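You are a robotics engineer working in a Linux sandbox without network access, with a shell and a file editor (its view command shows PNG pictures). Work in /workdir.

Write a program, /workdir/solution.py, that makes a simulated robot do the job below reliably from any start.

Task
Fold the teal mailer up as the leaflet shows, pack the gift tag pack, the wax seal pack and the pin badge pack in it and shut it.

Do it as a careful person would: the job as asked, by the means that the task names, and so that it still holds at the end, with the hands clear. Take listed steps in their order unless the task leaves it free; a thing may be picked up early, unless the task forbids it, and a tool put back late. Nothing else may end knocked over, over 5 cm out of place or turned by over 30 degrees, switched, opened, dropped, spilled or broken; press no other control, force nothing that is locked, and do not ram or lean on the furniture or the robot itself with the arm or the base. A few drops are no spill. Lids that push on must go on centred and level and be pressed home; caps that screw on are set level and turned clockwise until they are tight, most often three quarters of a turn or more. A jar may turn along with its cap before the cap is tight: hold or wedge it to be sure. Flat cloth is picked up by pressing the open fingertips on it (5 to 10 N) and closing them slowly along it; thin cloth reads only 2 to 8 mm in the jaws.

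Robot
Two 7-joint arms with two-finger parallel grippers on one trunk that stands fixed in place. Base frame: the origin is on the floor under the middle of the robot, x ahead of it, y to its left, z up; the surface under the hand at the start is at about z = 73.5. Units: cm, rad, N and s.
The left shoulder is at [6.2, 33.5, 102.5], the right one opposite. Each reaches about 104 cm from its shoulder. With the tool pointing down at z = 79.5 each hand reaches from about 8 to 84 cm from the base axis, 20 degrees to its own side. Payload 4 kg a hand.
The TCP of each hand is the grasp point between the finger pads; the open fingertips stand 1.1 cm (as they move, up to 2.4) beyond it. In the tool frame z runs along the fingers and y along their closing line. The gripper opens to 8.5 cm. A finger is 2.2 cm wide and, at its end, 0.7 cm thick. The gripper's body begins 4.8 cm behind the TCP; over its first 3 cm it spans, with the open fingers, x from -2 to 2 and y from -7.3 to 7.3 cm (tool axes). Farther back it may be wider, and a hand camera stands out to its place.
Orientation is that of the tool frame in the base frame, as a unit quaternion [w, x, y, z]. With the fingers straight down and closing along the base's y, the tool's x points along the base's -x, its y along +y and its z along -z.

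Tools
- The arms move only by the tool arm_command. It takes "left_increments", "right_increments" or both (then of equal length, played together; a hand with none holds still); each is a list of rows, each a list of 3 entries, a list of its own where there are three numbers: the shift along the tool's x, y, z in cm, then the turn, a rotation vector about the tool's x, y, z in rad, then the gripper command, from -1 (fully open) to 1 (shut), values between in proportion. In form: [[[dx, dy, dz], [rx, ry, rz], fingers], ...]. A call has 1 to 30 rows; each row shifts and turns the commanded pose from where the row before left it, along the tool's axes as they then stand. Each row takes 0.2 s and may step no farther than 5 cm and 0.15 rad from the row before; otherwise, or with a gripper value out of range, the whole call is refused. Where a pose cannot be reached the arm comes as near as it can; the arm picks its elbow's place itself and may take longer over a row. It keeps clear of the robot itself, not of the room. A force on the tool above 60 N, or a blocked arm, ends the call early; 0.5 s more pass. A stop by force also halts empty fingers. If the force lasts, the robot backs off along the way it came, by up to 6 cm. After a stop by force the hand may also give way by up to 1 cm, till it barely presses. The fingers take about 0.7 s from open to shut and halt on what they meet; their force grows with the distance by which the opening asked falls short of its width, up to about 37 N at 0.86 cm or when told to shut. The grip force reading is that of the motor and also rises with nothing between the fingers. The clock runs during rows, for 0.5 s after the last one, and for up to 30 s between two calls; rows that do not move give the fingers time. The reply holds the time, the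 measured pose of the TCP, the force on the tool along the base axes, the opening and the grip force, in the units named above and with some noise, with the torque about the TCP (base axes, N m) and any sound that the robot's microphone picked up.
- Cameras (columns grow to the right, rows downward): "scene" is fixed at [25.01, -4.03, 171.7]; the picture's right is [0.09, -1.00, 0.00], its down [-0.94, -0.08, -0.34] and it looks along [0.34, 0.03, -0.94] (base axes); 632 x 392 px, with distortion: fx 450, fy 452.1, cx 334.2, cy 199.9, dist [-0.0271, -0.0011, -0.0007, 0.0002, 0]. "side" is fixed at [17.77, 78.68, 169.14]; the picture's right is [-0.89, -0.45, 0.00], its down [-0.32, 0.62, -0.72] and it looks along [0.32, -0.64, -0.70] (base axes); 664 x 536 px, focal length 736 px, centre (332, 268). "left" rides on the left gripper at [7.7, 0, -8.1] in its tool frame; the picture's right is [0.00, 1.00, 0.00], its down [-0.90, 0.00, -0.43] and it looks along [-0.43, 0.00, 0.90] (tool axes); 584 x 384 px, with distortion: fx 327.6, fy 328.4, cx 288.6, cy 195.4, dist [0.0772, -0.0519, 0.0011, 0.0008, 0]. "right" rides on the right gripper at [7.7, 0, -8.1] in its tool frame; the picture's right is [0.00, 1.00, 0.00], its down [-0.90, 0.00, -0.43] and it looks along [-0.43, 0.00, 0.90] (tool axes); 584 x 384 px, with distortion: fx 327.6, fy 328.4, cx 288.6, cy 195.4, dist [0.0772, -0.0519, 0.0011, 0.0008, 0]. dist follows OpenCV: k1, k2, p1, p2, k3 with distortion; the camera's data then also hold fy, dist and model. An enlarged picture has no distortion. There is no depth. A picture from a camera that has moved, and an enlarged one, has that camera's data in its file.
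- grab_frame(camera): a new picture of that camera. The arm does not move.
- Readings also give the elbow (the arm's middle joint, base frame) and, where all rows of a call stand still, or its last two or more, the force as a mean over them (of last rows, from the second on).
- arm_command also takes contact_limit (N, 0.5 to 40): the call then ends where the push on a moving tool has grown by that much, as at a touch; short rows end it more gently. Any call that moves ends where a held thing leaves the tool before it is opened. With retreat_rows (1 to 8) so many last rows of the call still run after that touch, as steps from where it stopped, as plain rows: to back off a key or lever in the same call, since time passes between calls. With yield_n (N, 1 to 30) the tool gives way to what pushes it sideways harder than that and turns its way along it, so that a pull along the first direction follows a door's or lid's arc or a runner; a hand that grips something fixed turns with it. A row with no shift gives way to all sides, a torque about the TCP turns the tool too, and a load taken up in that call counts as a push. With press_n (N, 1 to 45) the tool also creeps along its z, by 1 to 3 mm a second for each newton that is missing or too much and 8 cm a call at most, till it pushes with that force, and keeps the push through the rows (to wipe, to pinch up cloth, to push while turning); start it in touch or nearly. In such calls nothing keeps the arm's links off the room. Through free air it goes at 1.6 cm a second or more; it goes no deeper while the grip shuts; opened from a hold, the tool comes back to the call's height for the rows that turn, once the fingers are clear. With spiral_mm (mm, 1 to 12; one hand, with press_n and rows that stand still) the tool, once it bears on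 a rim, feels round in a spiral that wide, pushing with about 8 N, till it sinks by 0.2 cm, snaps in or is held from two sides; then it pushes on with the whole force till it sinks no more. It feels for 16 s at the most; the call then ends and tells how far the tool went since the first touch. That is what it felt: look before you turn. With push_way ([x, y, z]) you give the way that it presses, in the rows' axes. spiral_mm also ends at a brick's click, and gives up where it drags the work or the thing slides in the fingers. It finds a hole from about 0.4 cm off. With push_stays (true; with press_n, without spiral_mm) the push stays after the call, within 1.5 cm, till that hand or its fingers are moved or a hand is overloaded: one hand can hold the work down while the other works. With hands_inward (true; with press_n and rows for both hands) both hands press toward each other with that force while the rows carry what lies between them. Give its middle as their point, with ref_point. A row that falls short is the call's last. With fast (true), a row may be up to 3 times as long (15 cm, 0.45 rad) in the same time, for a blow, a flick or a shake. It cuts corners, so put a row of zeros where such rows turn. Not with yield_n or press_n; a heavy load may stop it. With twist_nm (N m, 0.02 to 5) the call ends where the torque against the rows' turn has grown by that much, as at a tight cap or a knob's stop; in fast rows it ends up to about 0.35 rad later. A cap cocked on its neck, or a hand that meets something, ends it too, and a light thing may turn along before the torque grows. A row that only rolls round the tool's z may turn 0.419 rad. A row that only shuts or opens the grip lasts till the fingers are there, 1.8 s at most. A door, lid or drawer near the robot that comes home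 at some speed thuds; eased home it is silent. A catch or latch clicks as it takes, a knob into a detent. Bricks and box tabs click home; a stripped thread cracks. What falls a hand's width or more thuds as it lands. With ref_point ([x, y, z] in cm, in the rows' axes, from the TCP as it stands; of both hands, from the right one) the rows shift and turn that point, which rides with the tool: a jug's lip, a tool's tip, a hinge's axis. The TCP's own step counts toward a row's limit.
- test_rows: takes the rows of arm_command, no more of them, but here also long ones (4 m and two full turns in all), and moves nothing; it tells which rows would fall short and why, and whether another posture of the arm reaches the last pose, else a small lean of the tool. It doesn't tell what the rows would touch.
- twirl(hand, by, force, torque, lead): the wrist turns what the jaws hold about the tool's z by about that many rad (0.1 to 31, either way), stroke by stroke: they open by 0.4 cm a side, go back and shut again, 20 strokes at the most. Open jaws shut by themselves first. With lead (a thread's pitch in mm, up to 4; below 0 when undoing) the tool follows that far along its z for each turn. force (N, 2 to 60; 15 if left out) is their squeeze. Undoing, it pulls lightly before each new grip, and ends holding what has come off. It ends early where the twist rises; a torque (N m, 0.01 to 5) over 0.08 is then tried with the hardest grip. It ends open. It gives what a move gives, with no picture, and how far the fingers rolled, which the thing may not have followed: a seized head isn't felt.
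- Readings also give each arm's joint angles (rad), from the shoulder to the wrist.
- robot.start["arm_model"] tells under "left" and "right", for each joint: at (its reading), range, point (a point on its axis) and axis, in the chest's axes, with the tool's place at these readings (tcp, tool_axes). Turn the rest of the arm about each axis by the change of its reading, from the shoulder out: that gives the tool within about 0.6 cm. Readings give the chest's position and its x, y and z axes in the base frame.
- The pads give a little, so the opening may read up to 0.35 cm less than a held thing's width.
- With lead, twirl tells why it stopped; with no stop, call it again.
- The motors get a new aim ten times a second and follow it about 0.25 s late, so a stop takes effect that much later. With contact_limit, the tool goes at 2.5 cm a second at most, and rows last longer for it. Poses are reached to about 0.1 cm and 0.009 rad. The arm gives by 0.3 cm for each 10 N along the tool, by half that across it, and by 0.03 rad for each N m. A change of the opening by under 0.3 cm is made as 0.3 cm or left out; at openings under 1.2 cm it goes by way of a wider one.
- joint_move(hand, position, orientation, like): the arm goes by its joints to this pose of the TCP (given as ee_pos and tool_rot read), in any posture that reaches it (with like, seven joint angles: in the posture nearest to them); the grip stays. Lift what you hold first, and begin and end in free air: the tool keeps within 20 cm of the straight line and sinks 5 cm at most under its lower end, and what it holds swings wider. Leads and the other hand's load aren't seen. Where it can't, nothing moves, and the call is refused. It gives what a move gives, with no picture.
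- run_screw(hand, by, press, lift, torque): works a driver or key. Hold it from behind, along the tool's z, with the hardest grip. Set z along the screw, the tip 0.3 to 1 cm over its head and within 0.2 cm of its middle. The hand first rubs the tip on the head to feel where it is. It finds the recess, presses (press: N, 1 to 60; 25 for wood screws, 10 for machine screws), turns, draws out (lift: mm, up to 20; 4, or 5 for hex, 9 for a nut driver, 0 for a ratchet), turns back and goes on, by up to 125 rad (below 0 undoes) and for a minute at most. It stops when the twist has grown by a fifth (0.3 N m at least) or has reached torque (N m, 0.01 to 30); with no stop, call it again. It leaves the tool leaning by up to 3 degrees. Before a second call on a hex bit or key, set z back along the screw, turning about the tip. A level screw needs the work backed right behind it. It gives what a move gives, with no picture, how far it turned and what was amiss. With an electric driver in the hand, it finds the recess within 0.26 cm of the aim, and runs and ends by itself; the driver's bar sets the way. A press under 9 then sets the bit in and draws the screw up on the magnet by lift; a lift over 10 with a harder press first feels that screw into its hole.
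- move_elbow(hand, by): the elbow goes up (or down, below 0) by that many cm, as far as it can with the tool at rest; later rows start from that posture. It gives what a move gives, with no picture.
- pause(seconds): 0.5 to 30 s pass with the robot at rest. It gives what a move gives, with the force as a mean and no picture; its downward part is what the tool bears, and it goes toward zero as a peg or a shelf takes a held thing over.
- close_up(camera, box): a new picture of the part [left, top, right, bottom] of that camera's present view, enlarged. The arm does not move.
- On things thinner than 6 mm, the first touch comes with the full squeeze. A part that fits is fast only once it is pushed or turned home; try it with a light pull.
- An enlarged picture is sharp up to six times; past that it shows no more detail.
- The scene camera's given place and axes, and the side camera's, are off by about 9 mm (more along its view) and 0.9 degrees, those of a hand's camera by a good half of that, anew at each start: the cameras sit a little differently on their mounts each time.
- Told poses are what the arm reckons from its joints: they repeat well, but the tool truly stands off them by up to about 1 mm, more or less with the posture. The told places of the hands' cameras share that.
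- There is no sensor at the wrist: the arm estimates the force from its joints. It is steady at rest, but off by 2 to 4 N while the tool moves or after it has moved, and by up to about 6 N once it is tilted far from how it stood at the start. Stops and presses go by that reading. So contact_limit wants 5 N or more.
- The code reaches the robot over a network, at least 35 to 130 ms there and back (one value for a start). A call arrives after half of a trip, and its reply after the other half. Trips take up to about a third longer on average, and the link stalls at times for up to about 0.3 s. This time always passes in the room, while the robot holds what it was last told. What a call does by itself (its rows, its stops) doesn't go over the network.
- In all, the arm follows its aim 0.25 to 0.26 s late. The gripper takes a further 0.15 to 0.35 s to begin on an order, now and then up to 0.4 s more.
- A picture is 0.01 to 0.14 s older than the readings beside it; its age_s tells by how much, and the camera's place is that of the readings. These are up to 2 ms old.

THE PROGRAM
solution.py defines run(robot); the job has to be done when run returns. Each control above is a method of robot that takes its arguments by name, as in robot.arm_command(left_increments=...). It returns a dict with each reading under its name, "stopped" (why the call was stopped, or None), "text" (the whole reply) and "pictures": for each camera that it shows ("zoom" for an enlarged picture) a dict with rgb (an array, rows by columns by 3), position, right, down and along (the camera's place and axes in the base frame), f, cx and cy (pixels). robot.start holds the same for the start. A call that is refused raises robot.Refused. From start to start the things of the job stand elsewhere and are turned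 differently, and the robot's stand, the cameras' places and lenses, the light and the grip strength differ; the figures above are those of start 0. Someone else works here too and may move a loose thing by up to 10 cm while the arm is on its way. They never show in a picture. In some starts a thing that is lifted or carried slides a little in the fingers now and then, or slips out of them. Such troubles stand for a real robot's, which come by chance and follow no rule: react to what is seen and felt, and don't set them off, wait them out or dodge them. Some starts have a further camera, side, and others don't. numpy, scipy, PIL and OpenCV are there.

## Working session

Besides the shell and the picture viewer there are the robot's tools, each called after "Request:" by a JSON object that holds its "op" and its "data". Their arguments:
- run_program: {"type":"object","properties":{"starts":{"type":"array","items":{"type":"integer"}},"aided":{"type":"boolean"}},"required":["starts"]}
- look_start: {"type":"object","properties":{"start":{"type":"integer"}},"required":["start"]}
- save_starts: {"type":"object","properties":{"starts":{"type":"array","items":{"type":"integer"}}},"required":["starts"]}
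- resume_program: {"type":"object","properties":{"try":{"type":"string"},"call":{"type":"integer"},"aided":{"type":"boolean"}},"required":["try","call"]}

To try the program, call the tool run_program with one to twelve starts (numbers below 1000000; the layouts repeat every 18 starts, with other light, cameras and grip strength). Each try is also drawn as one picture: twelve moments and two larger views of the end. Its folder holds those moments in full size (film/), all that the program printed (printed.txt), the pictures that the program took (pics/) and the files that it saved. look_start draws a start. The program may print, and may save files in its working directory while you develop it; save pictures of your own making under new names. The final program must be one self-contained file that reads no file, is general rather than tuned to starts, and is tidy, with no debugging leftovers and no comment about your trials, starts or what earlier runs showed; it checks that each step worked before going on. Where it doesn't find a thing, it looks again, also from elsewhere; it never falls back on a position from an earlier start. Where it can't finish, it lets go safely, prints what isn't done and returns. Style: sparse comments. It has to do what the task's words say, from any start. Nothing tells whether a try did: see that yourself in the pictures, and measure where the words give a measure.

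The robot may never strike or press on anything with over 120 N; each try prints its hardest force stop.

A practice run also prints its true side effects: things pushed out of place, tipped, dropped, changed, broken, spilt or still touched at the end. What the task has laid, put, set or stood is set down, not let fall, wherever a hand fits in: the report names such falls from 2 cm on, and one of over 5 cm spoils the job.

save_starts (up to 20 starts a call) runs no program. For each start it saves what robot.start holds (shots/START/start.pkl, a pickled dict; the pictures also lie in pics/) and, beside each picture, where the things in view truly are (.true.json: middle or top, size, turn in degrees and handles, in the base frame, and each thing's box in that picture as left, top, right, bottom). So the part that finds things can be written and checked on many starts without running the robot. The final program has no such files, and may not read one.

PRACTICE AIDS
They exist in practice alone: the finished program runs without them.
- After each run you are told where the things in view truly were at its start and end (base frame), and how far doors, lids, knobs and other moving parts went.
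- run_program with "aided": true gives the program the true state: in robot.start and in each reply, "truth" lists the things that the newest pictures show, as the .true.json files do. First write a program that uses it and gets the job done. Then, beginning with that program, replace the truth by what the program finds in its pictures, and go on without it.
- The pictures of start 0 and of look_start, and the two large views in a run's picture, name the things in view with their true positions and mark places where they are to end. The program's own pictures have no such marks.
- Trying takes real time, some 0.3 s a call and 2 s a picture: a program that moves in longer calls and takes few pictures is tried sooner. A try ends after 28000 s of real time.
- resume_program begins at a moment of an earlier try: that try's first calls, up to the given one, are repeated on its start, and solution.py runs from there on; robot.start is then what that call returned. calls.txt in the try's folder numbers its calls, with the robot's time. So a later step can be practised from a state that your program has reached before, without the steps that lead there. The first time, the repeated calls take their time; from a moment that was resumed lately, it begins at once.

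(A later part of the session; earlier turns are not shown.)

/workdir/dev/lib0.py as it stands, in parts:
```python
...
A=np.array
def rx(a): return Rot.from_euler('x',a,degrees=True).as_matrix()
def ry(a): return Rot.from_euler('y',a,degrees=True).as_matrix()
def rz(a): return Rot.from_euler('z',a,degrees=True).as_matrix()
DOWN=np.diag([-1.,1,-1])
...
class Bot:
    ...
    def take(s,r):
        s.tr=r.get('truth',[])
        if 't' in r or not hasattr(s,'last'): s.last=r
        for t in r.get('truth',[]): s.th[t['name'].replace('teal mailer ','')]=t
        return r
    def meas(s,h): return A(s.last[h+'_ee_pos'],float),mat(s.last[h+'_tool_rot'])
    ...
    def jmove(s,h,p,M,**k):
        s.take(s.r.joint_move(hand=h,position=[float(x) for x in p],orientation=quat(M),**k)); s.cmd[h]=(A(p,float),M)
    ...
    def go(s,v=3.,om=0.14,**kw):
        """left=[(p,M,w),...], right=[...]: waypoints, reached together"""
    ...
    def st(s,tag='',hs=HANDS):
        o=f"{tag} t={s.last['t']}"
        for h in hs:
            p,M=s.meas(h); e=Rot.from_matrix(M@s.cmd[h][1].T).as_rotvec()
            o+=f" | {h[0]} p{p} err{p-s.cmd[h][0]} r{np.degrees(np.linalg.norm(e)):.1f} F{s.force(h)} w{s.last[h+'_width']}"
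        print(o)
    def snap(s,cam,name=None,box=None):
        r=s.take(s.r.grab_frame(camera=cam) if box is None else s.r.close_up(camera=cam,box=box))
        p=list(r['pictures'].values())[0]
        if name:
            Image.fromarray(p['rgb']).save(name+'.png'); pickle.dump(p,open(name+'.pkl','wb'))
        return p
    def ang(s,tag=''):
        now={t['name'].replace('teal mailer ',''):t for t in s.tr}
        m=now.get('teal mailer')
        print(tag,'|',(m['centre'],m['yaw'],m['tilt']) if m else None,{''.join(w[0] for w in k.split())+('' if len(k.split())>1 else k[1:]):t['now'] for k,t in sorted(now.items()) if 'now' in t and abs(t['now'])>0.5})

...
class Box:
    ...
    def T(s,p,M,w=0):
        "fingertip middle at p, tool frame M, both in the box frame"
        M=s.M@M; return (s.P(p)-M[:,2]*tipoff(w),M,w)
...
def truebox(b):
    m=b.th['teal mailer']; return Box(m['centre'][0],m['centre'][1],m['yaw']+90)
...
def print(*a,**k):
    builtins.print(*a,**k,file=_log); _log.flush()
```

```bash
/workdir/L
```

```text
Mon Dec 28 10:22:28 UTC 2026
/workdir/runs/008_start0/
 | ([50.1, -7.0, 73.7], -87.0, 0) {'fw': 36.7}
rel t=18.9 | r p[ 37.24 -13.57  76.38] err[0.33 0.13 0.18] r0.7 F[-0.6 -0.4 -0.9] w0.0
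rel | ([50.1, -7.0, 73.6], -87.0, 0) {'fw': 22.3}
45 t=20.7 | r p[ 39.31 -13.52  79.11] err[ 0.15  0.06 -0.  ] r0.5 F[-2.3 -0.5 -3.2] w0.0
 | ([50.2, -7.1, 73.7], -87.0, 1) {'bw': 0.6, 'fw': 51.2}
60 t=21.6 | r p[ 40.48 -13.44  79.95] err[0.18 0.08 0.02] r0.5 F[-3.1 -1.4 -3.1] w0.0
 | ([50.2, -7.1, 73.7], -86.0, 0) {'fw': 63.7}
rel t=22.8 | r p[ 38.63 -13.5   78.22] err[0.28 0.12 0.12] r0.6 F[-0.2 -0.6 -0.8] w0.0
rel | ([50.2, -7.1, 73.6], -86.0, 0) {'fw': 43.1}
90 t=24.7 | r p[ 43.15 -13.32  80.81] err[0.15 0.06 0.14] r0.3 F[-3.3 -2.5 -0.7] w0.0
 | ([50.3, -7.1, 73.6], -86.0, 0) {'fw': 90.3}
rel t=26.2 | r p[ 39.41 -13.46  79.25] err[0.25 0.12 0.14] r0.6 F[-1.   1.3  0.6] w0.0
rel | ([50.3, -7.1, 73.6], -86.0, 0) {'fw': 52.7}
120 t=28.6 | r p[ 45.9  -13.1   80.42] err[0.19 0.14 0.35] r0.8 F[-4.8 -0.7  1.7] w0.0
 | ([50.4, -7.1, 73.6], -86.0, 0) {'fw': 118.8}
rel t=30.3 | r p[ 40.61 -13.44  80.09] err[0.31 0.08 0.16] r0.8 F[ 0.2 -1.2 -0.2] w0.0
rel | ([50.4, -7.1, 73.6], -86.0, 0) {'fw': 64.6}
wait | ([50.4, -7.1, 73.6], -86.0, 0) {'fw': 64.5}
150 t=36.4 | r p[ 47.66 -12.99  79.1 ] err[-0.01  0.15  0.78] r0.4 F[-8.5  0.4 13.1] w0.0
 | ([50.4, -7.1, 73.6], -86.0, 0) {'fw': 142.8, 'lfe': -14.7, 'rfe': -14.7}
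rel t=38.6 | r p[ 41.39 -13.37  80.46] err[0.23 0.11 0.14] r0.6 F[-0.4 -0.1  0.5] w0.0
rel | ([50.4, -7.1, 73.6], -86.0, 0) {'fw': 72.3, 'lfe': -4.4, 'rfe': -4.4}
wait | ([50.4, -7.1, 73.6], -86.0, 0) {'fw': 72.1, 'lfe': -4.4, 'rfe': -4.4}
```

```bash
cd /workdir && tail -3 runs/008_start0/calls.txt; cat > dev/e.py <<'E'
def run(robot):
    b=Bot(robot)
    B=truebox(b); b.ang()
    def tip(a,r=4.8):
        M=ry(-25+np.clip((a-40)/100,0,1)*25)@DOWN
        a=np.radians(a); return B.T([-5.9-r*np.cos(a)-1.0,-6,r*np.sin(a)],M)
    away=B.T([-13.5,-6,0.5],ry(-25)@DOWN)
    b.go(right=[tip(40),away]); b.st('rel',['right']); b.ang('rel')
    b.take(robot.pause(seconds=1)); b.ang('wait')
    b.go(right=[tip(10),tip(30),tip(60),tip(90),tip(110),tip(125)],v=2); b.st('125',['right']); b.ang()
    b.take(robot.pause(seconds=8)); b.st('125',['right'])
    b.go(right=[tip(90),tip(60),tip(30),away]);b.st('rel',['right']); b.ang('rel')
    b.snap('side','a1',[250,200,500,420])
E
cat dev/lib0.py dev/e.py > solution.py
```

```text
27 38.6 s arm_command
28 42.1 s pause
29 42.1 s grab_frame
```

Request:
{"op": "resume_program", "data": {"try": "runs/008_start0", "call": 29, "aided": true}}

```text
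start 0: the program ran to its end; ended at 59 s after 6 calls; force stops 0; side effects: order box is still touched; order box left side is still touched; picture: runs/009_start0/film.png
truly, at the start (base frame, cm): teal mailer middle [56.6, -6.4, 73.6], turned -92.0 degrees; gift tag pack middle [48.7, 21.3, 74.3], turned 104.0 degrees; teal mailer inside top [57.0, -6.5, 73.8], turned -92.0 degrees; wax seal pack middle [52.8, -34.2, 74.3], turned -104.0 degrees; pin badge pack middle [69.5, -28.7, 74.3], turned -68.0 degrees; teal mailer left outer wall middle [57.0, 6.1, 73.6], turned to -0.0 degrees (shut 90.0, open 0.0); teal mailer left wall top middle [57.2, 9.5, 73.6], turned to 0.0 degrees (shut 90.0, open 0.0); teal mailer right inner wall middle [55.9, -25.8, 73.6], turned to 0.0 degrees (shut 90.0, open 0.0); teal mailer left front ear middle [48.1, 5.5, 73.6], turned to -0.0 degrees (shut 90.0, open 0.0); teal mailer right front ear middle [47.3, -17.7, 73.6], turned to -0.0 degrees (shut 90.0, open 0.0); teal mailer left inner wall middle [57.3, 13.0, 73.6], turned to 0.0 degrees (shut 90.0, open 0.0); teal mailer right wall top middle [56.1, -22.4, 73.6], turned to 0.0 degrees (shut 90.0, open 0.0); folded white t-shirt middle [57.1, -50.9, 78.7], turned -90.0 degrees; teal mailer left back ear middle [65.9, 4.9, 73.6], turned to 0.0 degrees (shut 90.0, open 0.0); teal mailer right outer wall middle [56.2, -18.9, 73.6], turned to -0.0 degrees (shut 90.0, open 0.0); teal mailer front wall middle [47.6, -6.1, 73.6], turned to 0.0 degrees (shut 90.0, open 0.0)
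truly, at the end (base frame, cm): teal mailer middle [50.4, -7.1, 73.6], turned -86.0 degrees; gift tag pack middle [48.7, 21.3, 74.3], turned 104.0 degrees; teal mailer inside top [50.8, -7.1, 73.8], turned -86.0 degrees; wax seal pack middle [52.8, -34.2, 74.3], turned -104.0 degrees; pin badge pack middle [69.5, -28.7, 74.3], turned -68.0 degrees; teal mailer left outer wall middle [49.4, 5.3, 73.6], turned to -0.0 degrees (shut 90.0, open 0.0); teal mailer back wall middle [59.4, -6.4, 73.6], turned to 0.0 degrees (shut 90.0, open 0.0); teal mailer left back ear middle [58.4, 5.1, 73.7], turned to 0.0 degrees (shut 90.0, open 0.0); teal mailer right front ear middle [44.3, -19.3, 76.4], turned to -4.4 degrees (shut 90.0, open 0.0); teal mailer front wall middle [43.5, -7.7, 76.6], turned to 71.6 degrees (shut 90.0, open 0.0); teal mailer left wall top middle [49.1, 8.8, 73.7], turned to 0.0 degrees (shut 90.0, open 0.0); teal mailer left front ear middle [42.4, 3.9, 76.4], turned to -4.4 degrees (shut 90.0, open 0.0); teal mailer left inner wall middle [48.9, 12.2, 73.7], turned to 0.0 degrees (shut 90.0, open 0.0); teal mailer lid middle [68.3, -5.7, 73.6], turned to -0.0 degrees (shut 90.0, open 0.0); teal mailer left lid wing middle [67.5, 4.8, 73.7], turned to 0.0 degrees (shut 90.0, open 0.0); teal mailer right outer wall middle [51.3, -19.6, 73.7], turned to -0.0 degrees (shut 90.0, open 0.0)
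truly, parts that move: teal mailer left outer wall turns from 90 (shut) to 0 (open) degrees: -0 at the start, -0 to -0 on the way, -0 at the end; teal mailer left wall top turns from 90 (shut) to 0 (open) degrees: 0 at the start, 0 to 0 on the way, 0 at the end; teal mailer right inner wall turns from 90 (shut) to 0 (open) degrees: 0 at the start, 0 to 0 on the way, -0 at the end; teal mailer left front ear turns from 90 (shut) to 0 (open) degrees: -0 at the start, -14.7 to -0 on the way, -4.4 at the end; teal mailer right front ear turns from 90 (shut) to 0 (open) degrees: -0 at the start, -14.7 to -0 on the way, -4.4 at the end; teal mailer left inner wall turns from 90 (shut) to 0 (open) degrees: 0 at the start, 0 to 0 on the way, 0 at the end; teal mailer right wall top turns from 90 (shut) to 0 (open) degrees: 0 at the start, 0 to 0 on the way, 0 at the end; teal mailer left back ear turns from 90 (shut) to 0 (open) degrees: 0 at the start, 0 to 0 on the way, 0 at the end
```

```bash
/workdir/L
```

```text
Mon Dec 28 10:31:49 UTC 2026
/workdir/runs/009_start0/
 | ([50.4, -7.1, 73.6], -86.0, 0) {'fw': 72.1, 'lfe': -4.4, 'rfe': -4.4}
rel t=43.8 | r p[ 36.33 -14.07  76.21] err[-0.    0.03  0.01] r0.2 F[-0.7 -1.  -0.1] w0.0
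rel | ([50.4, -7.1, 73.6], -86.0, 0) {'fw': 71.6, 'lfe': -4.4, 'rfe': -4.4}
wait | ([50.4, -7.1, 73.6], -86.0, 0) {'fw': 71.6, 'lfe': -4.4, 'rfe': -4.4}
125 t=47.9 | r p[ 46.51 -13.4   79.95] err[-0.01 -0.01  0.1 ] r0.3 F[-3.2  0.   1.3] w0.0
 | ([50.4, -7.1, 73.6], -86.0, 0) {'fw': 126.8, 'lfe': -4.4, 'rfe': -4.4}
125 t=56.4 | r p[ 46.52 -13.4   79.92] err[-0.   -0.01  0.07] r0.2 F[-4.1 -0.5  0.6] w0.0
rel t=59.1 | r p[ 36.27 -14.06  76.26] err[-0.06  0.04  0.06] r0.1 F[-0.8 -0.2 -1. ] w0.0
rel | ([50.4, -7.1, 73.6], -86.0, 0) {'fw': 71.6, 'lfe': -4.4, 'rfe': -4.4}
```

```bash
cd /workdir && cat > /tmp/g.py <<'E'
import json,glob,numpy as np,collections
np.set_printoptions(precision=2,suppress=True)
acc=collections.defaultdict(list)
for s in range(18):
    th={}
    for f in glob.glob(f'shots/{s}/pics/*.true.json'):
        for t in json.load(open(f))['things']: th[t['name']]=t
    m=th['teal mailer']; c=np.array(m['centre'][:2]); 
    ys=[np.array(th['teal mailer left '+k]['centre'][:2])-th['teal mailer right '+k]['centre'][:2] for k in('inner wall','wall top','outer wall','front ear','back ear','lid wing') if 'teal mailer left '+k in th and 'teal mailer right '+k in th]
    y=np.sum(ys,0); y/=np.linalg.norm(y); M=np.array([[y[1],-y[0]],y])
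    for n,t in th.items():
        if 'moves' in t:
            k=n.replace('teal mailer ',''); sg=np.array([1,-1 if 'right' in k else 1]); k=k.replace('left ','').replace('right ','')
            for f in('centre','pivot'): acc[k,f].append(sg*(M@(np.array(t[f][:2])-c)))
            if 'handles' in t: acc[k,'h'].append(sg*(M@(np.array(t['handles'][0][:2])-c)))
for k,v in sorted(acc.items()): print(k,len(v),np.mean(v,0),np.std(v,0))
E
python3 /tmp/g.py
cat > dev/e.py <<'E'
def run(robot):
    b=Bot(robot)
    B=truebox(b)
    b.go(left=[([45,30,108],DOWN)],right=[([44,-45,105],DOWN)],v=5)
    b.snap('scene','z0',[240,100,470,295])
    b.snap('scene','z1',[370,190,465,290])
    b.snap('scene','z2',[335,105,435,210])
    ML=DOWN; MR=DOWN
    b.go(left=[B.T([0,2,15],ML,8.5),B.T([0,2,0.4],ML,8.5)],right=[B.T([1.5,-24.5,15],MR),B.T([1.5,-24.0,0.3],MR)],v=5)
    b.go(left=[(None,)]*2,press_n=20,push_stays=True)
    b.st('press'); b.ang()
    for pre,slope,h in ((0.35,0.25,3.0),):
        B=truebox(b); e=-22.4-0.7
        b.go(right=[B.T([1,e-0.4,0.0],MR),B.T([1,e+pre,0.0],MR)],v=1); b.st('pre'); b.ang()
        b.go(right=[B.T([1,e+pre+slope*h,h],MR)],v=3); b.st('up',['right']); b.ang()
        b.go(right=[B.T([1,e+pre+2.0,6],MR)],v=3); b.st('up',['right']); b.ang()
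        b.go(right=[B.T([1,e-2,6],MR)]); b.ang('rel')
E
cat dev/lib0.py dev/e.py > solution.py
```

```text
('back ear', 'centre') 23 [ 8.92 11.61] [0.04 0.04]
('back ear', 'h') 23 [ 8.53 13.68] [0.04 0.03]
('back ear', 'pivot') 23 [9.12 8.98] [0.04 0.04]
('back wall', 'centre') 4 [9.09 0.01] [0.04 0.02]
('back wall', 'pivot') 4 [5.91 0.03] [0.04 0.02]
('front ear', 'centre') 30 [-8.91 11.62] [0.04 0.03]
('front ear', 'h') 30 [-8.52 13.69] [0.04 0.03]
('front ear', 'pivot') 30 [-9.12  8.99] [0.04 0.03]
('front wall', 'centre') 9 [-9.03  0.01] [0.03 0.04]
('front wall', 'pivot') 9 [-5.9 -0. ] [0.03 0.04]
('inner wall', 'centre') 33 [ 0.   19.42] [0.04 0.03]
('inner wall', 'h') 33 [ 0.   21.74] [0.05 0.04]
('inner wall', 'pivot') 33 [ 0.01 16.31] [0.04 0.03]
('lid', 'centre') 3 [17.92 -0.  ] [0.04 0.02]
('lid', 'pivot') 3 [12.21  0.03] [0.03 0.03]
('lid wing', 'centre') 8 [18.03 10.51] [0.06 0.03]
('lid wing', 'h') 8 [19.24 12.81] [0.06 0.04]
('lid wing', 'pivot') 8 [17.77  8.2 ] [0.04 0.04]
('outer wall', 'centre') 31 [-0.   12.51] [0.04 0.03]
('outer wall', 'pivot') 31 [0.   9.33] [0.04 0.03]
('wall top', 'centre') 33 [ 0.01 15.98] [0.04 0.04]
('wall top', 'pivot') 33 [ 0.01 15.62] [0.05 0.03]
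```

Request:
{"op": "run_program", "data": {"starts": [0], "aided": true}}

```text
start 0: the program ran to its end; ended at 11 s after 10 calls; force stops 0; side effects: order box is still touched; picture: runs/010_start0/film.png
truly, at the start (base frame, cm): teal mailer middle [56.6, -6.4, 73.6], turned -92.0 degrees; gift tag pack middle [48.7, 21.3, 74.3], turned 104.0 degrees; teal mailer inside top [57.0, -6.5, 73.8], turned -92.0 degrees; wax seal pack middle [52.8, -34.2, 74.3], turned -104.0 degrees; pin badge pack middle [69.5, -28.7, 74.3], turned -68.0 degrees; teal mailer left outer wall middle [57.0, 6.1, 73.6], turned to -0.0 degrees (shut 90.0, open 0.0); teal mailer left wall top middle [57.2, 9.5, 73.6], turned to 0.0 degrees (shut 90.0, open 0.0); teal mailer right inner wall middle [55.9, -25.8, 73.6], turned to 0.0 degrees (shut 90.0, open 0.0); teal mailer left front ear middle [48.1, 5.5, 73.6], turned to -0.0 degrees (shut 90.0, open 0.0); teal mailer right front ear middle [47.3, -17.7, 73.6], turned to -0.0 degrees (shut 90.0, open 0.0); teal mailer left inner wall middle [57.3, 13.0, 73.6], turned to 0.0 degrees (shut 90.0, open 0.0); teal mailer right wall top middle [56.1, -22.4, 73.6], turned to 0.0 degrees (shut 90.0, open 0.0); folded white t-shirt middle [57.1, -50.9, 78.7], turned -90.0 degrees; teal mailer left back ear middle [65.9, 4.9, 73.6], turned to 0.0 degrees (shut 90.0, open 0.0); teal mailer right outer wall middle [56.2, -18.9, 73.6], turned to -0.0 degrees (shut 90.0, open 0.0); teal mailer front wall middle [47.6, -6.1, 73.6], turned to 0.0 degrees (shut 90.0, open 0.0)
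truly, at the end (base frame, cm): teal mailer middle [56.6, -6.5, 73.6], turned -92.0 degrees; gift tag pack middle [48.7, 21.3, 74.3], turned 104.0 degrees; teal mailer inside top [57.0, -6.5, 73.8], turned -92.0 degrees; wax seal pack middle [52.8, -34.2, 74.3], turned -104.0 degrees; pin badge pack middle [69.5, -28.7, 74.3], turned -68.0 degrees; teal mailer back wall middle [65.7, -6.8, 73.6], turned to 0.0 degrees (shut 90.0, open 0.0); teal mailer front wall middle [47.6, -6.2, 73.7], turned to 0.0 degrees (shut 90.0, open 0.0); teal mailer right inner wall middle [56.0, -25.9, 73.8], turned to 0.4 degrees (shut 90.0, open 0.0); teal mailer left outer wall middle [57.1, 6.0, 73.7], turned to 0.0 degrees (shut 90.0, open 0.0); teal mailer right wall top middle [56.1, -22.4, 73.7], turned to 0.2 degrees (shut 90.0, open 0.0); teal mailer left back ear middle [65.9, 4.9, 73.7], turned to 0.0 degrees (shut 90.0, open 0.0); teal mailer left front ear middle [48.1, 5.4, 73.7], turned to 0.0 degrees (shut 90.0, open 0.0); teal mailer left wall top middle [57.2, 9.5, 73.7], turned to 0.0 degrees (shut 90.0, open 0.0); teal mailer right outer wall middle [56.2, -18.9, 73.7], turned to 0.8 degrees (shut 90.0, open 0.0); teal mailer right back ear middle [65.2, -18.4, 73.7], turned to 0.0 degrees (shut 90.0, open 0.0); teal mailer right front ear middle [47.4, -17.8, 73.7], turned to 0.0 degrees (shut 90.0, open 0.0)
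truly, parts that move: teal mailer left outer wall turns from 90 (shut) to 0 (open) degrees: -0 at the start, -0 to -0 on the way, 0 at the end; teal mailer left wall top turns from 90 (shut) to 0 (open) degrees: 0 at the start, 0 to 0 on the way, 0 at the end; teal mailer right inner wall turns from 90 (shut) to 0 (open) degrees: 0 at the start, 0 to 13.7 on the way, 0.4 at the end; teal mailer left front ear turns from 90 (shut) to 0 (open) degrees: -0 at the start, -0 to -0 on the way, 0 at the end; teal mailer right front ear turns from 90 (shut) to 0 (open) degrees: -0 at the start, -0 to -0 on the way, 0 at the end; teal mailer left inner wall turns from 90 (shut) to 0 (open) degrees: 0 at the start, 0 to 0 on the way, 0 at the end; teal mailer right wall top turns from 90 (shut) to 0 (open) degrees: 0 at the start, 0 to 14.6 on the way, 0.2 at the end; teal mailer left back ear turns from 90 (shut) to 0 (open) degrees: 0 at the start, 0 to 0 on the way, 0 at the end
```

```bash
/workdir/L
```

```text
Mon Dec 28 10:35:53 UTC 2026
/workdir/runs/010_start0/
press t=7.6 | l p[56.84 -4.48 74.86] err[0. 0. 0.] r0.0 F[-2.1  2.6 13.5] w8.55 | r p[ 57.21 -30.4   76.25] err[-0.05  0.04  0.03] r0.2 F[ 1.2  0.8 -0.7] w0.0
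 | ([56.6, -6.5, 73.6], -92.0, 0) {}
pre t=8.6 | l p[56.85 -4.5  74.84] err[ 0.01 -0.02 -0.02] r0.2 F[-3.6  2.8 19.1] w8.55 | r p[ 56.74 -29.44  75.94] err[-0.07 -0.17  0.02] r0.3 F[-1.7 -2.3 -1. ] w0.0
 | ([56.6, -6.5, 73.6], -92.0, 0) {}
up t=9.5 | r p[ 56.76 -28.82  78.97] err[-0.07 -0.3   0.05] r0.5 F[-0.4 -5.7  0.6] w0.0
 | ([56.6, -6.5, 73.6], -92.0, 0) {'riw': 9.2, 'row': 4.5, 'rwt': 9.5}
up t=10.5 | r p[ 56.81 -27.49  81.96] err[-0.07 -0.22  0.04] r0.3 F[ 0.3 -2.3  0.1] w0.0
 | ([56.6, -6.5, 73.6], -92.0, 0) {'riw': 13.7, 'row': 14.3, 'rwt': 14.6}
rel | ([56.6, -6.5, 73.6], -92.0, 0) {'row': 0.8}
```

```bash
cd /workdir && cat > /tmp/r.py <<'E'
import pickle,numpy as np,cv2
def rect(p,x0,x1,y0,y1,s,o=(56.6,-6.42),yaw=-2.0,z=73.8):
    xs=np.arange(x1,x0,-1/s); ys=np.arange(y1,y0,-1/s)
    X,Y=np.meshgrid(xs,ys,indexing='ij'); a=np.radians(yaw)
    P=np.stack([o[0]+X*np.cos(a)-Y*np.sin(a),o[1]+X*np.sin(a)+Y*np.cos(a),z+0*X],-1)-p['position']
    d=P@p['along']; u=p['cx']+p['f']*(P@p['right'])/d; v=p['cy']+p['f']*(P@p['down'])/d
    im=cv2.remap(p['rgb'],u.astype('f4')-.5,v.astype('f4')-.5,cv2.INTER_CUBIC)
    for x in range(int(x0),int(x1)+1):
        r=int((x1-x)*s); 
        for y in range(int(y0),int(y1)+1): cv2.circle(im,(int((y1-y)*s),r),1 if (x%5 or y%5) else 2,(255,0,0),-1)
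        cv2.putText(im,str(x),(0,r+4),0,0.35,(0,0,0))
    for y in range(int(y0),int(y1)+1): cv2.putText(im,str(y),(int((y1-y)*s)-8,10),0,0.35,(0,0,0))
    return im
d='runs/010_start0/'
a=rect(pickle.load(open(d+'z1.pkl','rb')),-14,8,-25,-4,40)
b=rect(pickle.load(open(d+'z2.pkl','rb')),8,30,-19,2,40)
cv2.imwrite('v/a.png',np.hstack([a,b])[...,::-1])
E
python3 /tmp/r.py
```

```text
(no output)
```

View /workdir/v/a.png

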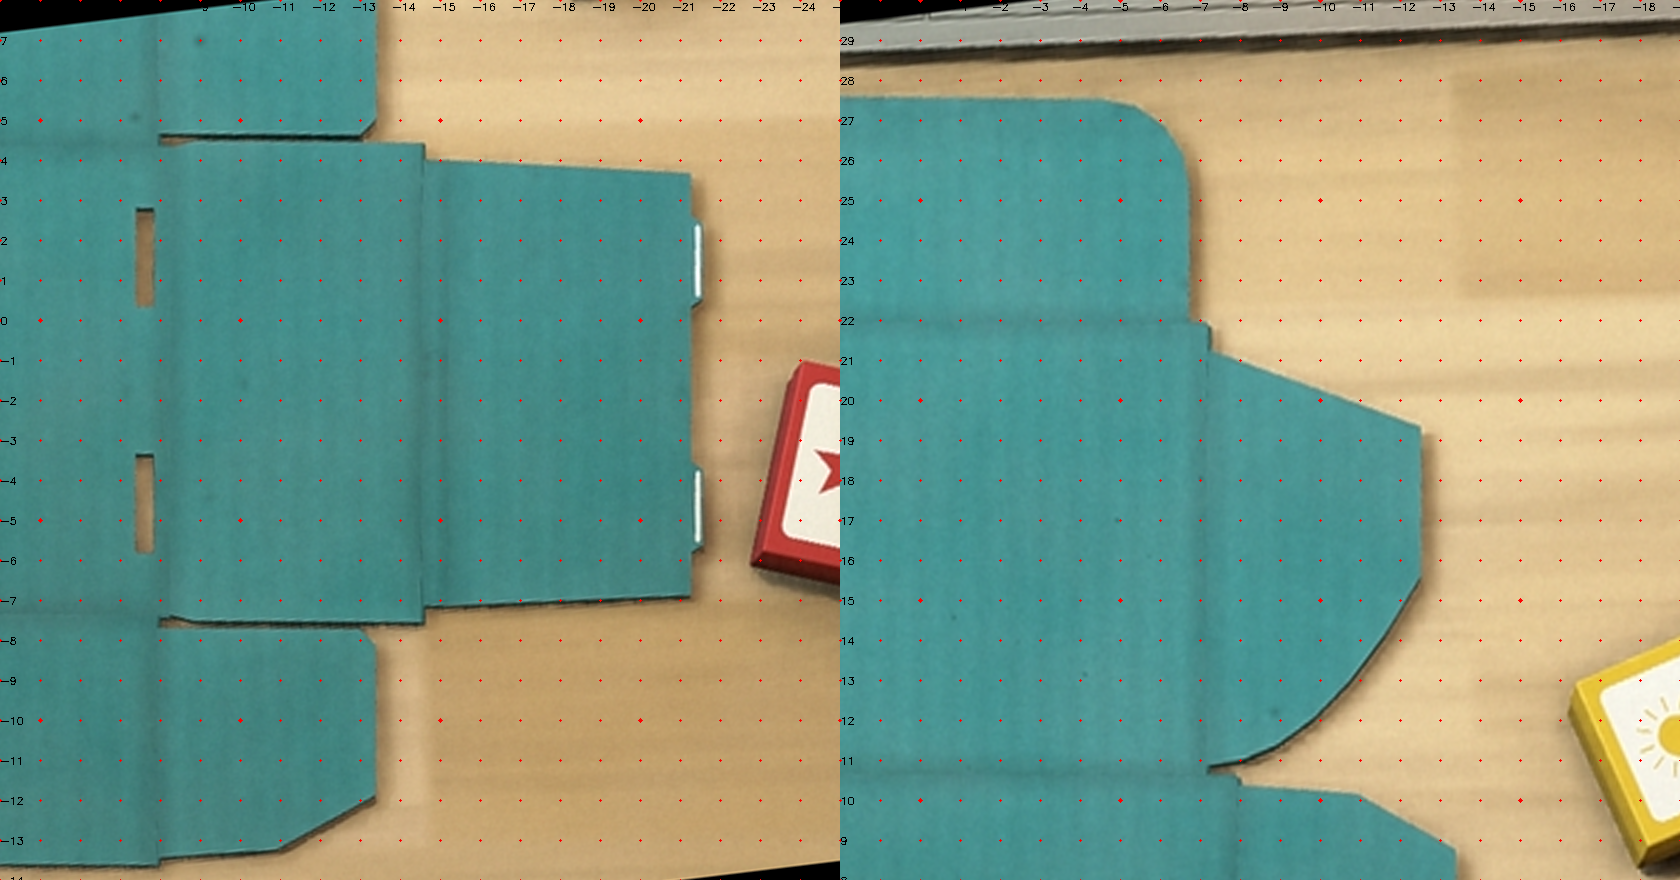

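```bash
cd /workdir && cat > dev/e.py <<'E'
def run(robot):
    b=Bot(robot)
    B=truebox(b)
    ML=rx(-30)@DOWN; MR=DOWN
    b.go(left=[B.T([18,9,20],ML),B.T([18,6,0.8],ML)],right=[B.T([19,-15,15],MR),B.T([19,-14.8,0.3],MR)],v=5)
    b.go(left=[(None,)]*3,press_n=20,push_stays=True)
    b.snap('scene',None,[360,110,420,170])
    b.st('press'); b.ang()
    L=5.35
    def T(s,z): return B.T([19,-8.2-s-0.72,z],MR)
    def edge(a,pre=0.35,low=0):
        a=np.radians(a); return T(L*np.cos(a)-pre,max(0,L*np.sin(a)-low))
    def face(a,r=4.0):
        if a<90: return T(L*np.cos(np.radians(a))+0.15,r)
        a=np.radians(a); return T(r*np.cos(a)+.15*np.sin(a),.15+r*np.sin(a)-.15*np.cos(a))
    def now(): return b.th['right lid wing']['now']
    def upd():
        nonlocal B
        c=A(b.th['right lid wing']['pivot']); ax=A(b.th['right lid wing']['axis']); yaw=np.degrees(np.arctan2(-ax[1],-ax[0]))
        o=c-rz(yaw)@A([17.77,-8.2,0]); B=Box(o[0],o[1],yaw)
    upd()
    b.go(right=[edge(0,-.4),edge(0)],v=1); b.st('pre',['right']); b.ang()
    b.go(right=[edge(a,0.35+a*0.004) for a in(10,20,30,40)]); b.st('40',['right']); b.ang()
    b.go(right=[T(7,2)],v=1.5); b.st('rel',['right']); b.ang('rel')
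    for top in (60,90,120,150,178):
        upd(); a0=now(); p=[]
        if a0<42: p=[edge(a0,-.5,1),edge(a0,.3,1)]+[edge(a,.4,1) for a in range(int(a0)+10,50,10)]
        p+=[face(a) for a in range(60,top,15)]+[face(top)]
        b.go(right=p,v=2); b.st(str(top),['right']); b.ang()
        b.go(right=[face(a) for a in range(top-25,89,-25)]+[T(6.5,3.5)],v=2); b.st('rel',['right']); b.ang('rel')
    b.go(right=[T(6,8),T(-3,8),T(-3,3.5),T(2,3.5),T(3,2)]); b.st('back',['right']); b.ang()
    b.go(right=[T(2,4),T(-3,6),T(-3,8)],v=2); b.ang('rel')
E
cat dev/lib0.py dev/e.py > solution.py
```

```text
(no output)
```

Request:
{"op": "run_program", "data": {"starts": [0], "aided": true}}

```text
start 0: the program ran to its end; ended at 32 s after 18 calls; force stops 0; side effects: order box lid is still touched; picture: runs/011_start0/film.png
truly, at the start (base frame, cm): teal mailer middle [56.6, -6.4, 73.6], turned -92.0 degrees; gift tag pack middle [48.7, 21.3, 74.3], turned 104.0 degrees; teal mailer inside top [57.0, -6.5, 73.8], turned -92.0 degrees; wax seal pack middle [52.8, -34.2, 74.3], turned -104.0 degrees; pin badge pack middle [69.5, -28.7, 74.3], turned -68.0 degrees; teal mailer left outer wall middle [57.0, 6.1, 73.6], turned to -0.0 degrees (shut 90.0, open 0.0); teal mailer left wall top middle [57.2, 9.5, 73.6], turned to 0.0 degrees (shut 90.0, open 0.0); teal mailer right inner wall middle [55.9, -25.8, 73.6], turned to 0.0 degrees (shut 90.0, open 0.0); teal mailer left front ear middle [48.1, 5.5, 73.6], turned to -0.0 degrees (shut 90.0, open 0.0); teal mailer right front ear middle [47.3, -17.7, 73.6], turned to -0.0 degrees (shut 90.0, open 0.0); teal mailer left inner wall middle [57.3, 13.0, 73.6], turned to 0.0 degrees (shut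 90.0, open 0.0); teal mailer right wall top middle [56.1, -22.4, 73.6], turned to 0.0 degrees (shut 90.0, open 0.0); folded white t-shirt middle [57.1, -50.9, 78.7], turned -90.0 degrees; teal mailer left back ear middle [65.9, 4.9, 73.6], turned to 0.0 degrees (shut 90.0, open 0.0); teal mailer right outer wall middle [56.2, -18.9, 73.6], turned to -0.0 degrees (shut 90.0, open 0.0); teal mailer front wall middle [47.6, -6.1, 73.6], turned to 0.0 degrees (shut 90.0, open 0.0)
truly, at the end (base frame, cm): teal mailer middle [57.3, -7.5, 73.7], turned -91.0 degrees; gift tag pack middle [48.7, 21.3, 74.3], turned 104.0 degrees; teal mailer inside top [57.7, -7.5, 73.8], turned -91.0 degrees; wax seal pack middle [52.8, -34.2, 74.3], turned -104.0 degrees; pin badge pack middle [69.5, -28.7, 74.3], turned -68.0 degrees; teal mailer left lid wing middle [75.5, 2.7, 73.7], turned to 0.1 degrees (shut 90.0, open 0.0); teal mailer lid middle [75.2, -7.9, 73.6], turned to 0.0 degrees (shut 90.0, open 0.0); teal mailer right lid wing middle [75.1, -17.4, 75.5], turned to 54.2 degrees (shut 90.0, open 0.0); teal mailer left back ear middle [66.4, 3.9, 73.7], turned to 0.0 degrees (shut 90.0, open 0.0); teal mailer tuck flap middle [83.7, -8.1, 73.7], turned to 0.1 degrees (shut 90.0, open 0.0); teal mailer back wall middle [66.3, -7.7, 73.7], turned to -0.0 degrees (shut 90.0, open 0.0); teal mailer right back ear middle [65.9, -19.3, 73.7], turned to 0.1 degrees (shut 90.0, open 0.0); teal mailer left outer wall middle [57.5, 5.0, 73.7], turned to 0.0 degrees (shut 90.0, open 0.0); teal mailer left wall top middle [57.6, 8.5, 73.7], turned to -0.0 degrees (shut 90.0, open 0.0); mailer leaflet middle [96.6, -8.4, 86.8], turned -89.0 degrees; teal mailer left inner wall middle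 [57.7, 11.9, 73.7], turned to -0.0 degrees (shut 90.0, open 0.0)
truly, parts that move: teal mailer left outer wall turns from 90 (shut) to 0 (open) degrees: -0 at the start, -0 to -0 on the way, 0 at the end; teal mailer left wall top turns from 90 (shut) to 0 (open) degrees: 0 at the start, 0 to 0 on the way, -0 at the end; teal mailer right inner wall turns from 90 (shut) to 0 (open) degrees: 0 at the start, 0 to 0 on the way, -0 at the end; teal mailer left front ear turns from 90 (shut) to 0 (open) degrees: -0 at the start, -0 to -0 on the way, -0 at the end; teal mailer right front ear turns from 90 (shut) to 0 (open) degrees: -0 at the start, -0 to -0 on the way, -0 at the end; teal mailer left inner wall turns from 90 (shut) to 0 (open) degrees: 0 at the start, 0 to 0 on the way, -0 at the end; teal mailer right wall top turns from 90 (shut) to 0 (open) degrees: 0 at the start, 0 to 0 on the way, -0 at the end; teal mailer left back ear turns from 90 (shut) to 0 (open) degrees: 0 at the start, 0 to 0 on the way, 0 at the end
```

```bash
/workdir/L
```

```text
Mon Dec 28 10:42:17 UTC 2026
/workdir/runs/011_start0/
press t=4.7 | l p[75.09 -0.49 75.96] err[0. 0. 0.] r0.0 F[-1.   4.8 11.3] w0.0 | r p[ 75.03 -21.85  76.27] err[-0.04  0.    0.05] r0.2 F[-0.1  0.1  1.3] w0.0
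 | ([56.9, -6.8, 73.7], -92.0, 0) {}
pre t=5.6 | r p[ 75.28 -21.84  75.97] err[-0.02 -0.38  0.05] r0.2 F[-0.7 -3.  -0.4] w0.0
 | ([57.0, -7.0, 73.7], -92.0, 0) {}
40 t=7.0 | r p[ 75.35 -20.4   79.52] err[-0.01 -0.35  0.16] r0.3 F[ 0.  -3.7  1.2] w0.0
 | ([57.0, -7.0, 73.7], -92.0, 0) {'rlw': 41.9}
rel t=8.3 | r p[ 75.12 -23.48  77.98] err[-0.1  -0.02  0.06] r0.2 F[-0.2  0.8 -1. ] w0.0
rel | ([57.1, -7.1, 73.7], -92.0, 0) {'rlw': 16.2}
60 t=10.0 | r p[ 75.55 -19.8   79.97] err[-0.04 -0.21  0.05] r0.1 F[-0.6 -4.5  1.1] w0.0
 | ([57.2, -7.3, 73.7], -92.0, 0) {'rlw': 62.4}
rel t=11.1 | r p[ 75.36 -23.28  79.53] err[-0.08 -0.02  0.11] r0.2 F[-1.6  0.3  0.8] w0.0
rel | ([57.2, -7.3, 73.7], -92.0, 0) {'rlw': 28.3}
90 t=13.3 | r p[ 75.83 -16.96  80.12] err[-0.07 -0.05  0.05] r0.2 F[-0.3 -1.3 -2.1] w0.0
 | ([57.2, -7.4, 73.7], -91.0, 0) {'rlw': 95.4}
rel t=15.4 | r p[ 75.68 -23.35  79.48] err[-0.03 -0.1   0.06] r0.2 F[-1.2  2.  -0.4] w0.0
rel | ([57.2, -7.4, 73.7], -91.0, 0) {'rlw': 46.5}
120 t=17.2 | r p[ 76.11 -14.53  80.33] err[0.05 0.36 0.72] r0.6 F[-0.9  3.4  8.6] w0.0
 | ([57.3, -7.5, 73.7], -91.0, 0) {'rlw': 117.7}
rel t=18.9 | r p[ 75.81 -23.25  79.43] err[-0.    0.    0.01] r0.3 F[-0.3 -0.1  0.5] w0.0
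rel | ([57.3, -7.5, 73.7], -91.0, 0) {'rlw': 54.7}
150 t=21.1 | r p[ 76.17 -13.43  78.25] err[-0.01  0.03  0.05] r0.2 F[ 1.3 -0.5  0.6] w0.0
 | ([57.3, -7.5, 73.7], -91.0, 0) {'rlw': 146.5}
rel t=22.9 | r p[ 75.92 -23.34  79.51] err[-0.07  0.    0.09] r0.3 F[ 0.   0.7 -0.4] w0.0
rel | ([57.3, -7.5, 73.7], -91.0, 0) {'rlw': 73.1}
178 t=25.4 | r p[ 76.13 -12.8   76.69] err[-0.07  0.05  0.33] r0.2 F[-2.5 -1.6  6. ] w0.0
 | ([57.3, -7.5, 73.7], -91.0, 0) {'rlw': 172.0}
rel t=27.4 | r p[ 75.96 -23.3   79.45] err[-0.03  0.04  0.03] r0.3 F[-1.1  0.3 -1.3] w0.0
rel | ([57.3, -7.5, 73.7], -91.0, 0) {'rlw': 88.0}
back t=30.0 | r p[ 76.02 -19.89  77.94] err[-0.04 -0.05  0.02] r0.2 F[-0.7  1.1  1.6] w0.0
 | ([57.3, -7.5, 73.7], -91.0, 0) {'rlw': 22.2}
rel | ([57.3, -7.5, 73.7], -91.0, 0) {'rlw': 54.2}
```

```bash
cd /workdir && cat > dev/e.py <<'E'
def run(robot):
    b=Bot(robot)
    B=truebox(b)
    if abs(B.o[1]+6.4)<.2:
        p=robot.start['pictures']['scene']; c=p['position']+p['along']*55
        b.go(left=[([45,35,105],DOWN)],v=5)
        z=-p['right']; x=p['along']; M=np.stack([x,np.cross(z,x),z],1)
        b.jmove('right',c,M); b.st('view',['right'])
        bx=[p['cx']-35,p['cy']-50,p['cx']+125,p['cy']+50]
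        pickle.dump(b.meas('right'),open('pose.pkl','wb'))
        b.go(right=[(None,None,0)]*2); b.go(right=[(None,None,0)]*2); b.snap('scene','g0',bx)
        b.go(right=[(None,M@rz(90),0)],om=0.4); b.snap('scene','g1',bx)
        pickle.dump(b.meas('right'),open('pose1.pkl','wb'))
        b.jmove('right',[55,-25,105],DOWN)
    ML=rx(-25)@DOWN; MR=DOWN
    b.go(left=[B.T([18,9,20],ML),B.T([18,6,0.25],ML)],right=[B.T([19,-15,15],MR),B.T([19,-14.8,0.3],MR)],v=5)
    b.snap('scene')
    b.st('press'); b.ang()
    L=5.35
    def T(s,z): return B.T([19,-8.2-s-0.72,z],MR)
    def edge(a,pre=0.35,low=0):
        a=np.radians(a); return T(L*np.cos(a)-pre,max(0,L*np.sin(a)-low))
    def face(a,r=4.4):
        if a<90: return T(L*np.cos(np.radians(a))+0.15,r)
        a=np.radians(a); return T(r*np.cos(a)+.15*np.sin(a),.15+r*np.sin(a)-.15*np.cos(a))
    def now(): return b.th['right lid wing']['now']
    B=truebox(b)
    b.go(right=[edge(0,-.4),edge(0,.2),edge(0,.3)]+[edge(a,0.3+a*0.004) for a in(10,20,30,40,50)]+[face(a) for a in (65,80,95,110,125)]); b.ang('fold')
    b.go(right=[face(95),T(6,4)]); b.ang('rel'); r=now()
    a=np.radians(r-22); s=4.8*np.cos(a)-1.44-.15
    b.go(right=[T(6,7),T(-1.5,7),T(-1.5,4.8*np.sin(a)+.3),T(s,4.8*np.sin(a)+.3)],v=4); b.ang('back')
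    b.go(right=[T(0,7)]);b.ang('rel')
    b.go(right=[T(6,7),T(6,3)]+[face(a) for a in (65,80,95,110,125)],v=4); b.ang('fold')
    b.go(right=[face(95),T(6,4)]); b.ang('rel')
E
cat dev/lib0.py dev/e.py > solution.py
```

```text
(no output)
```

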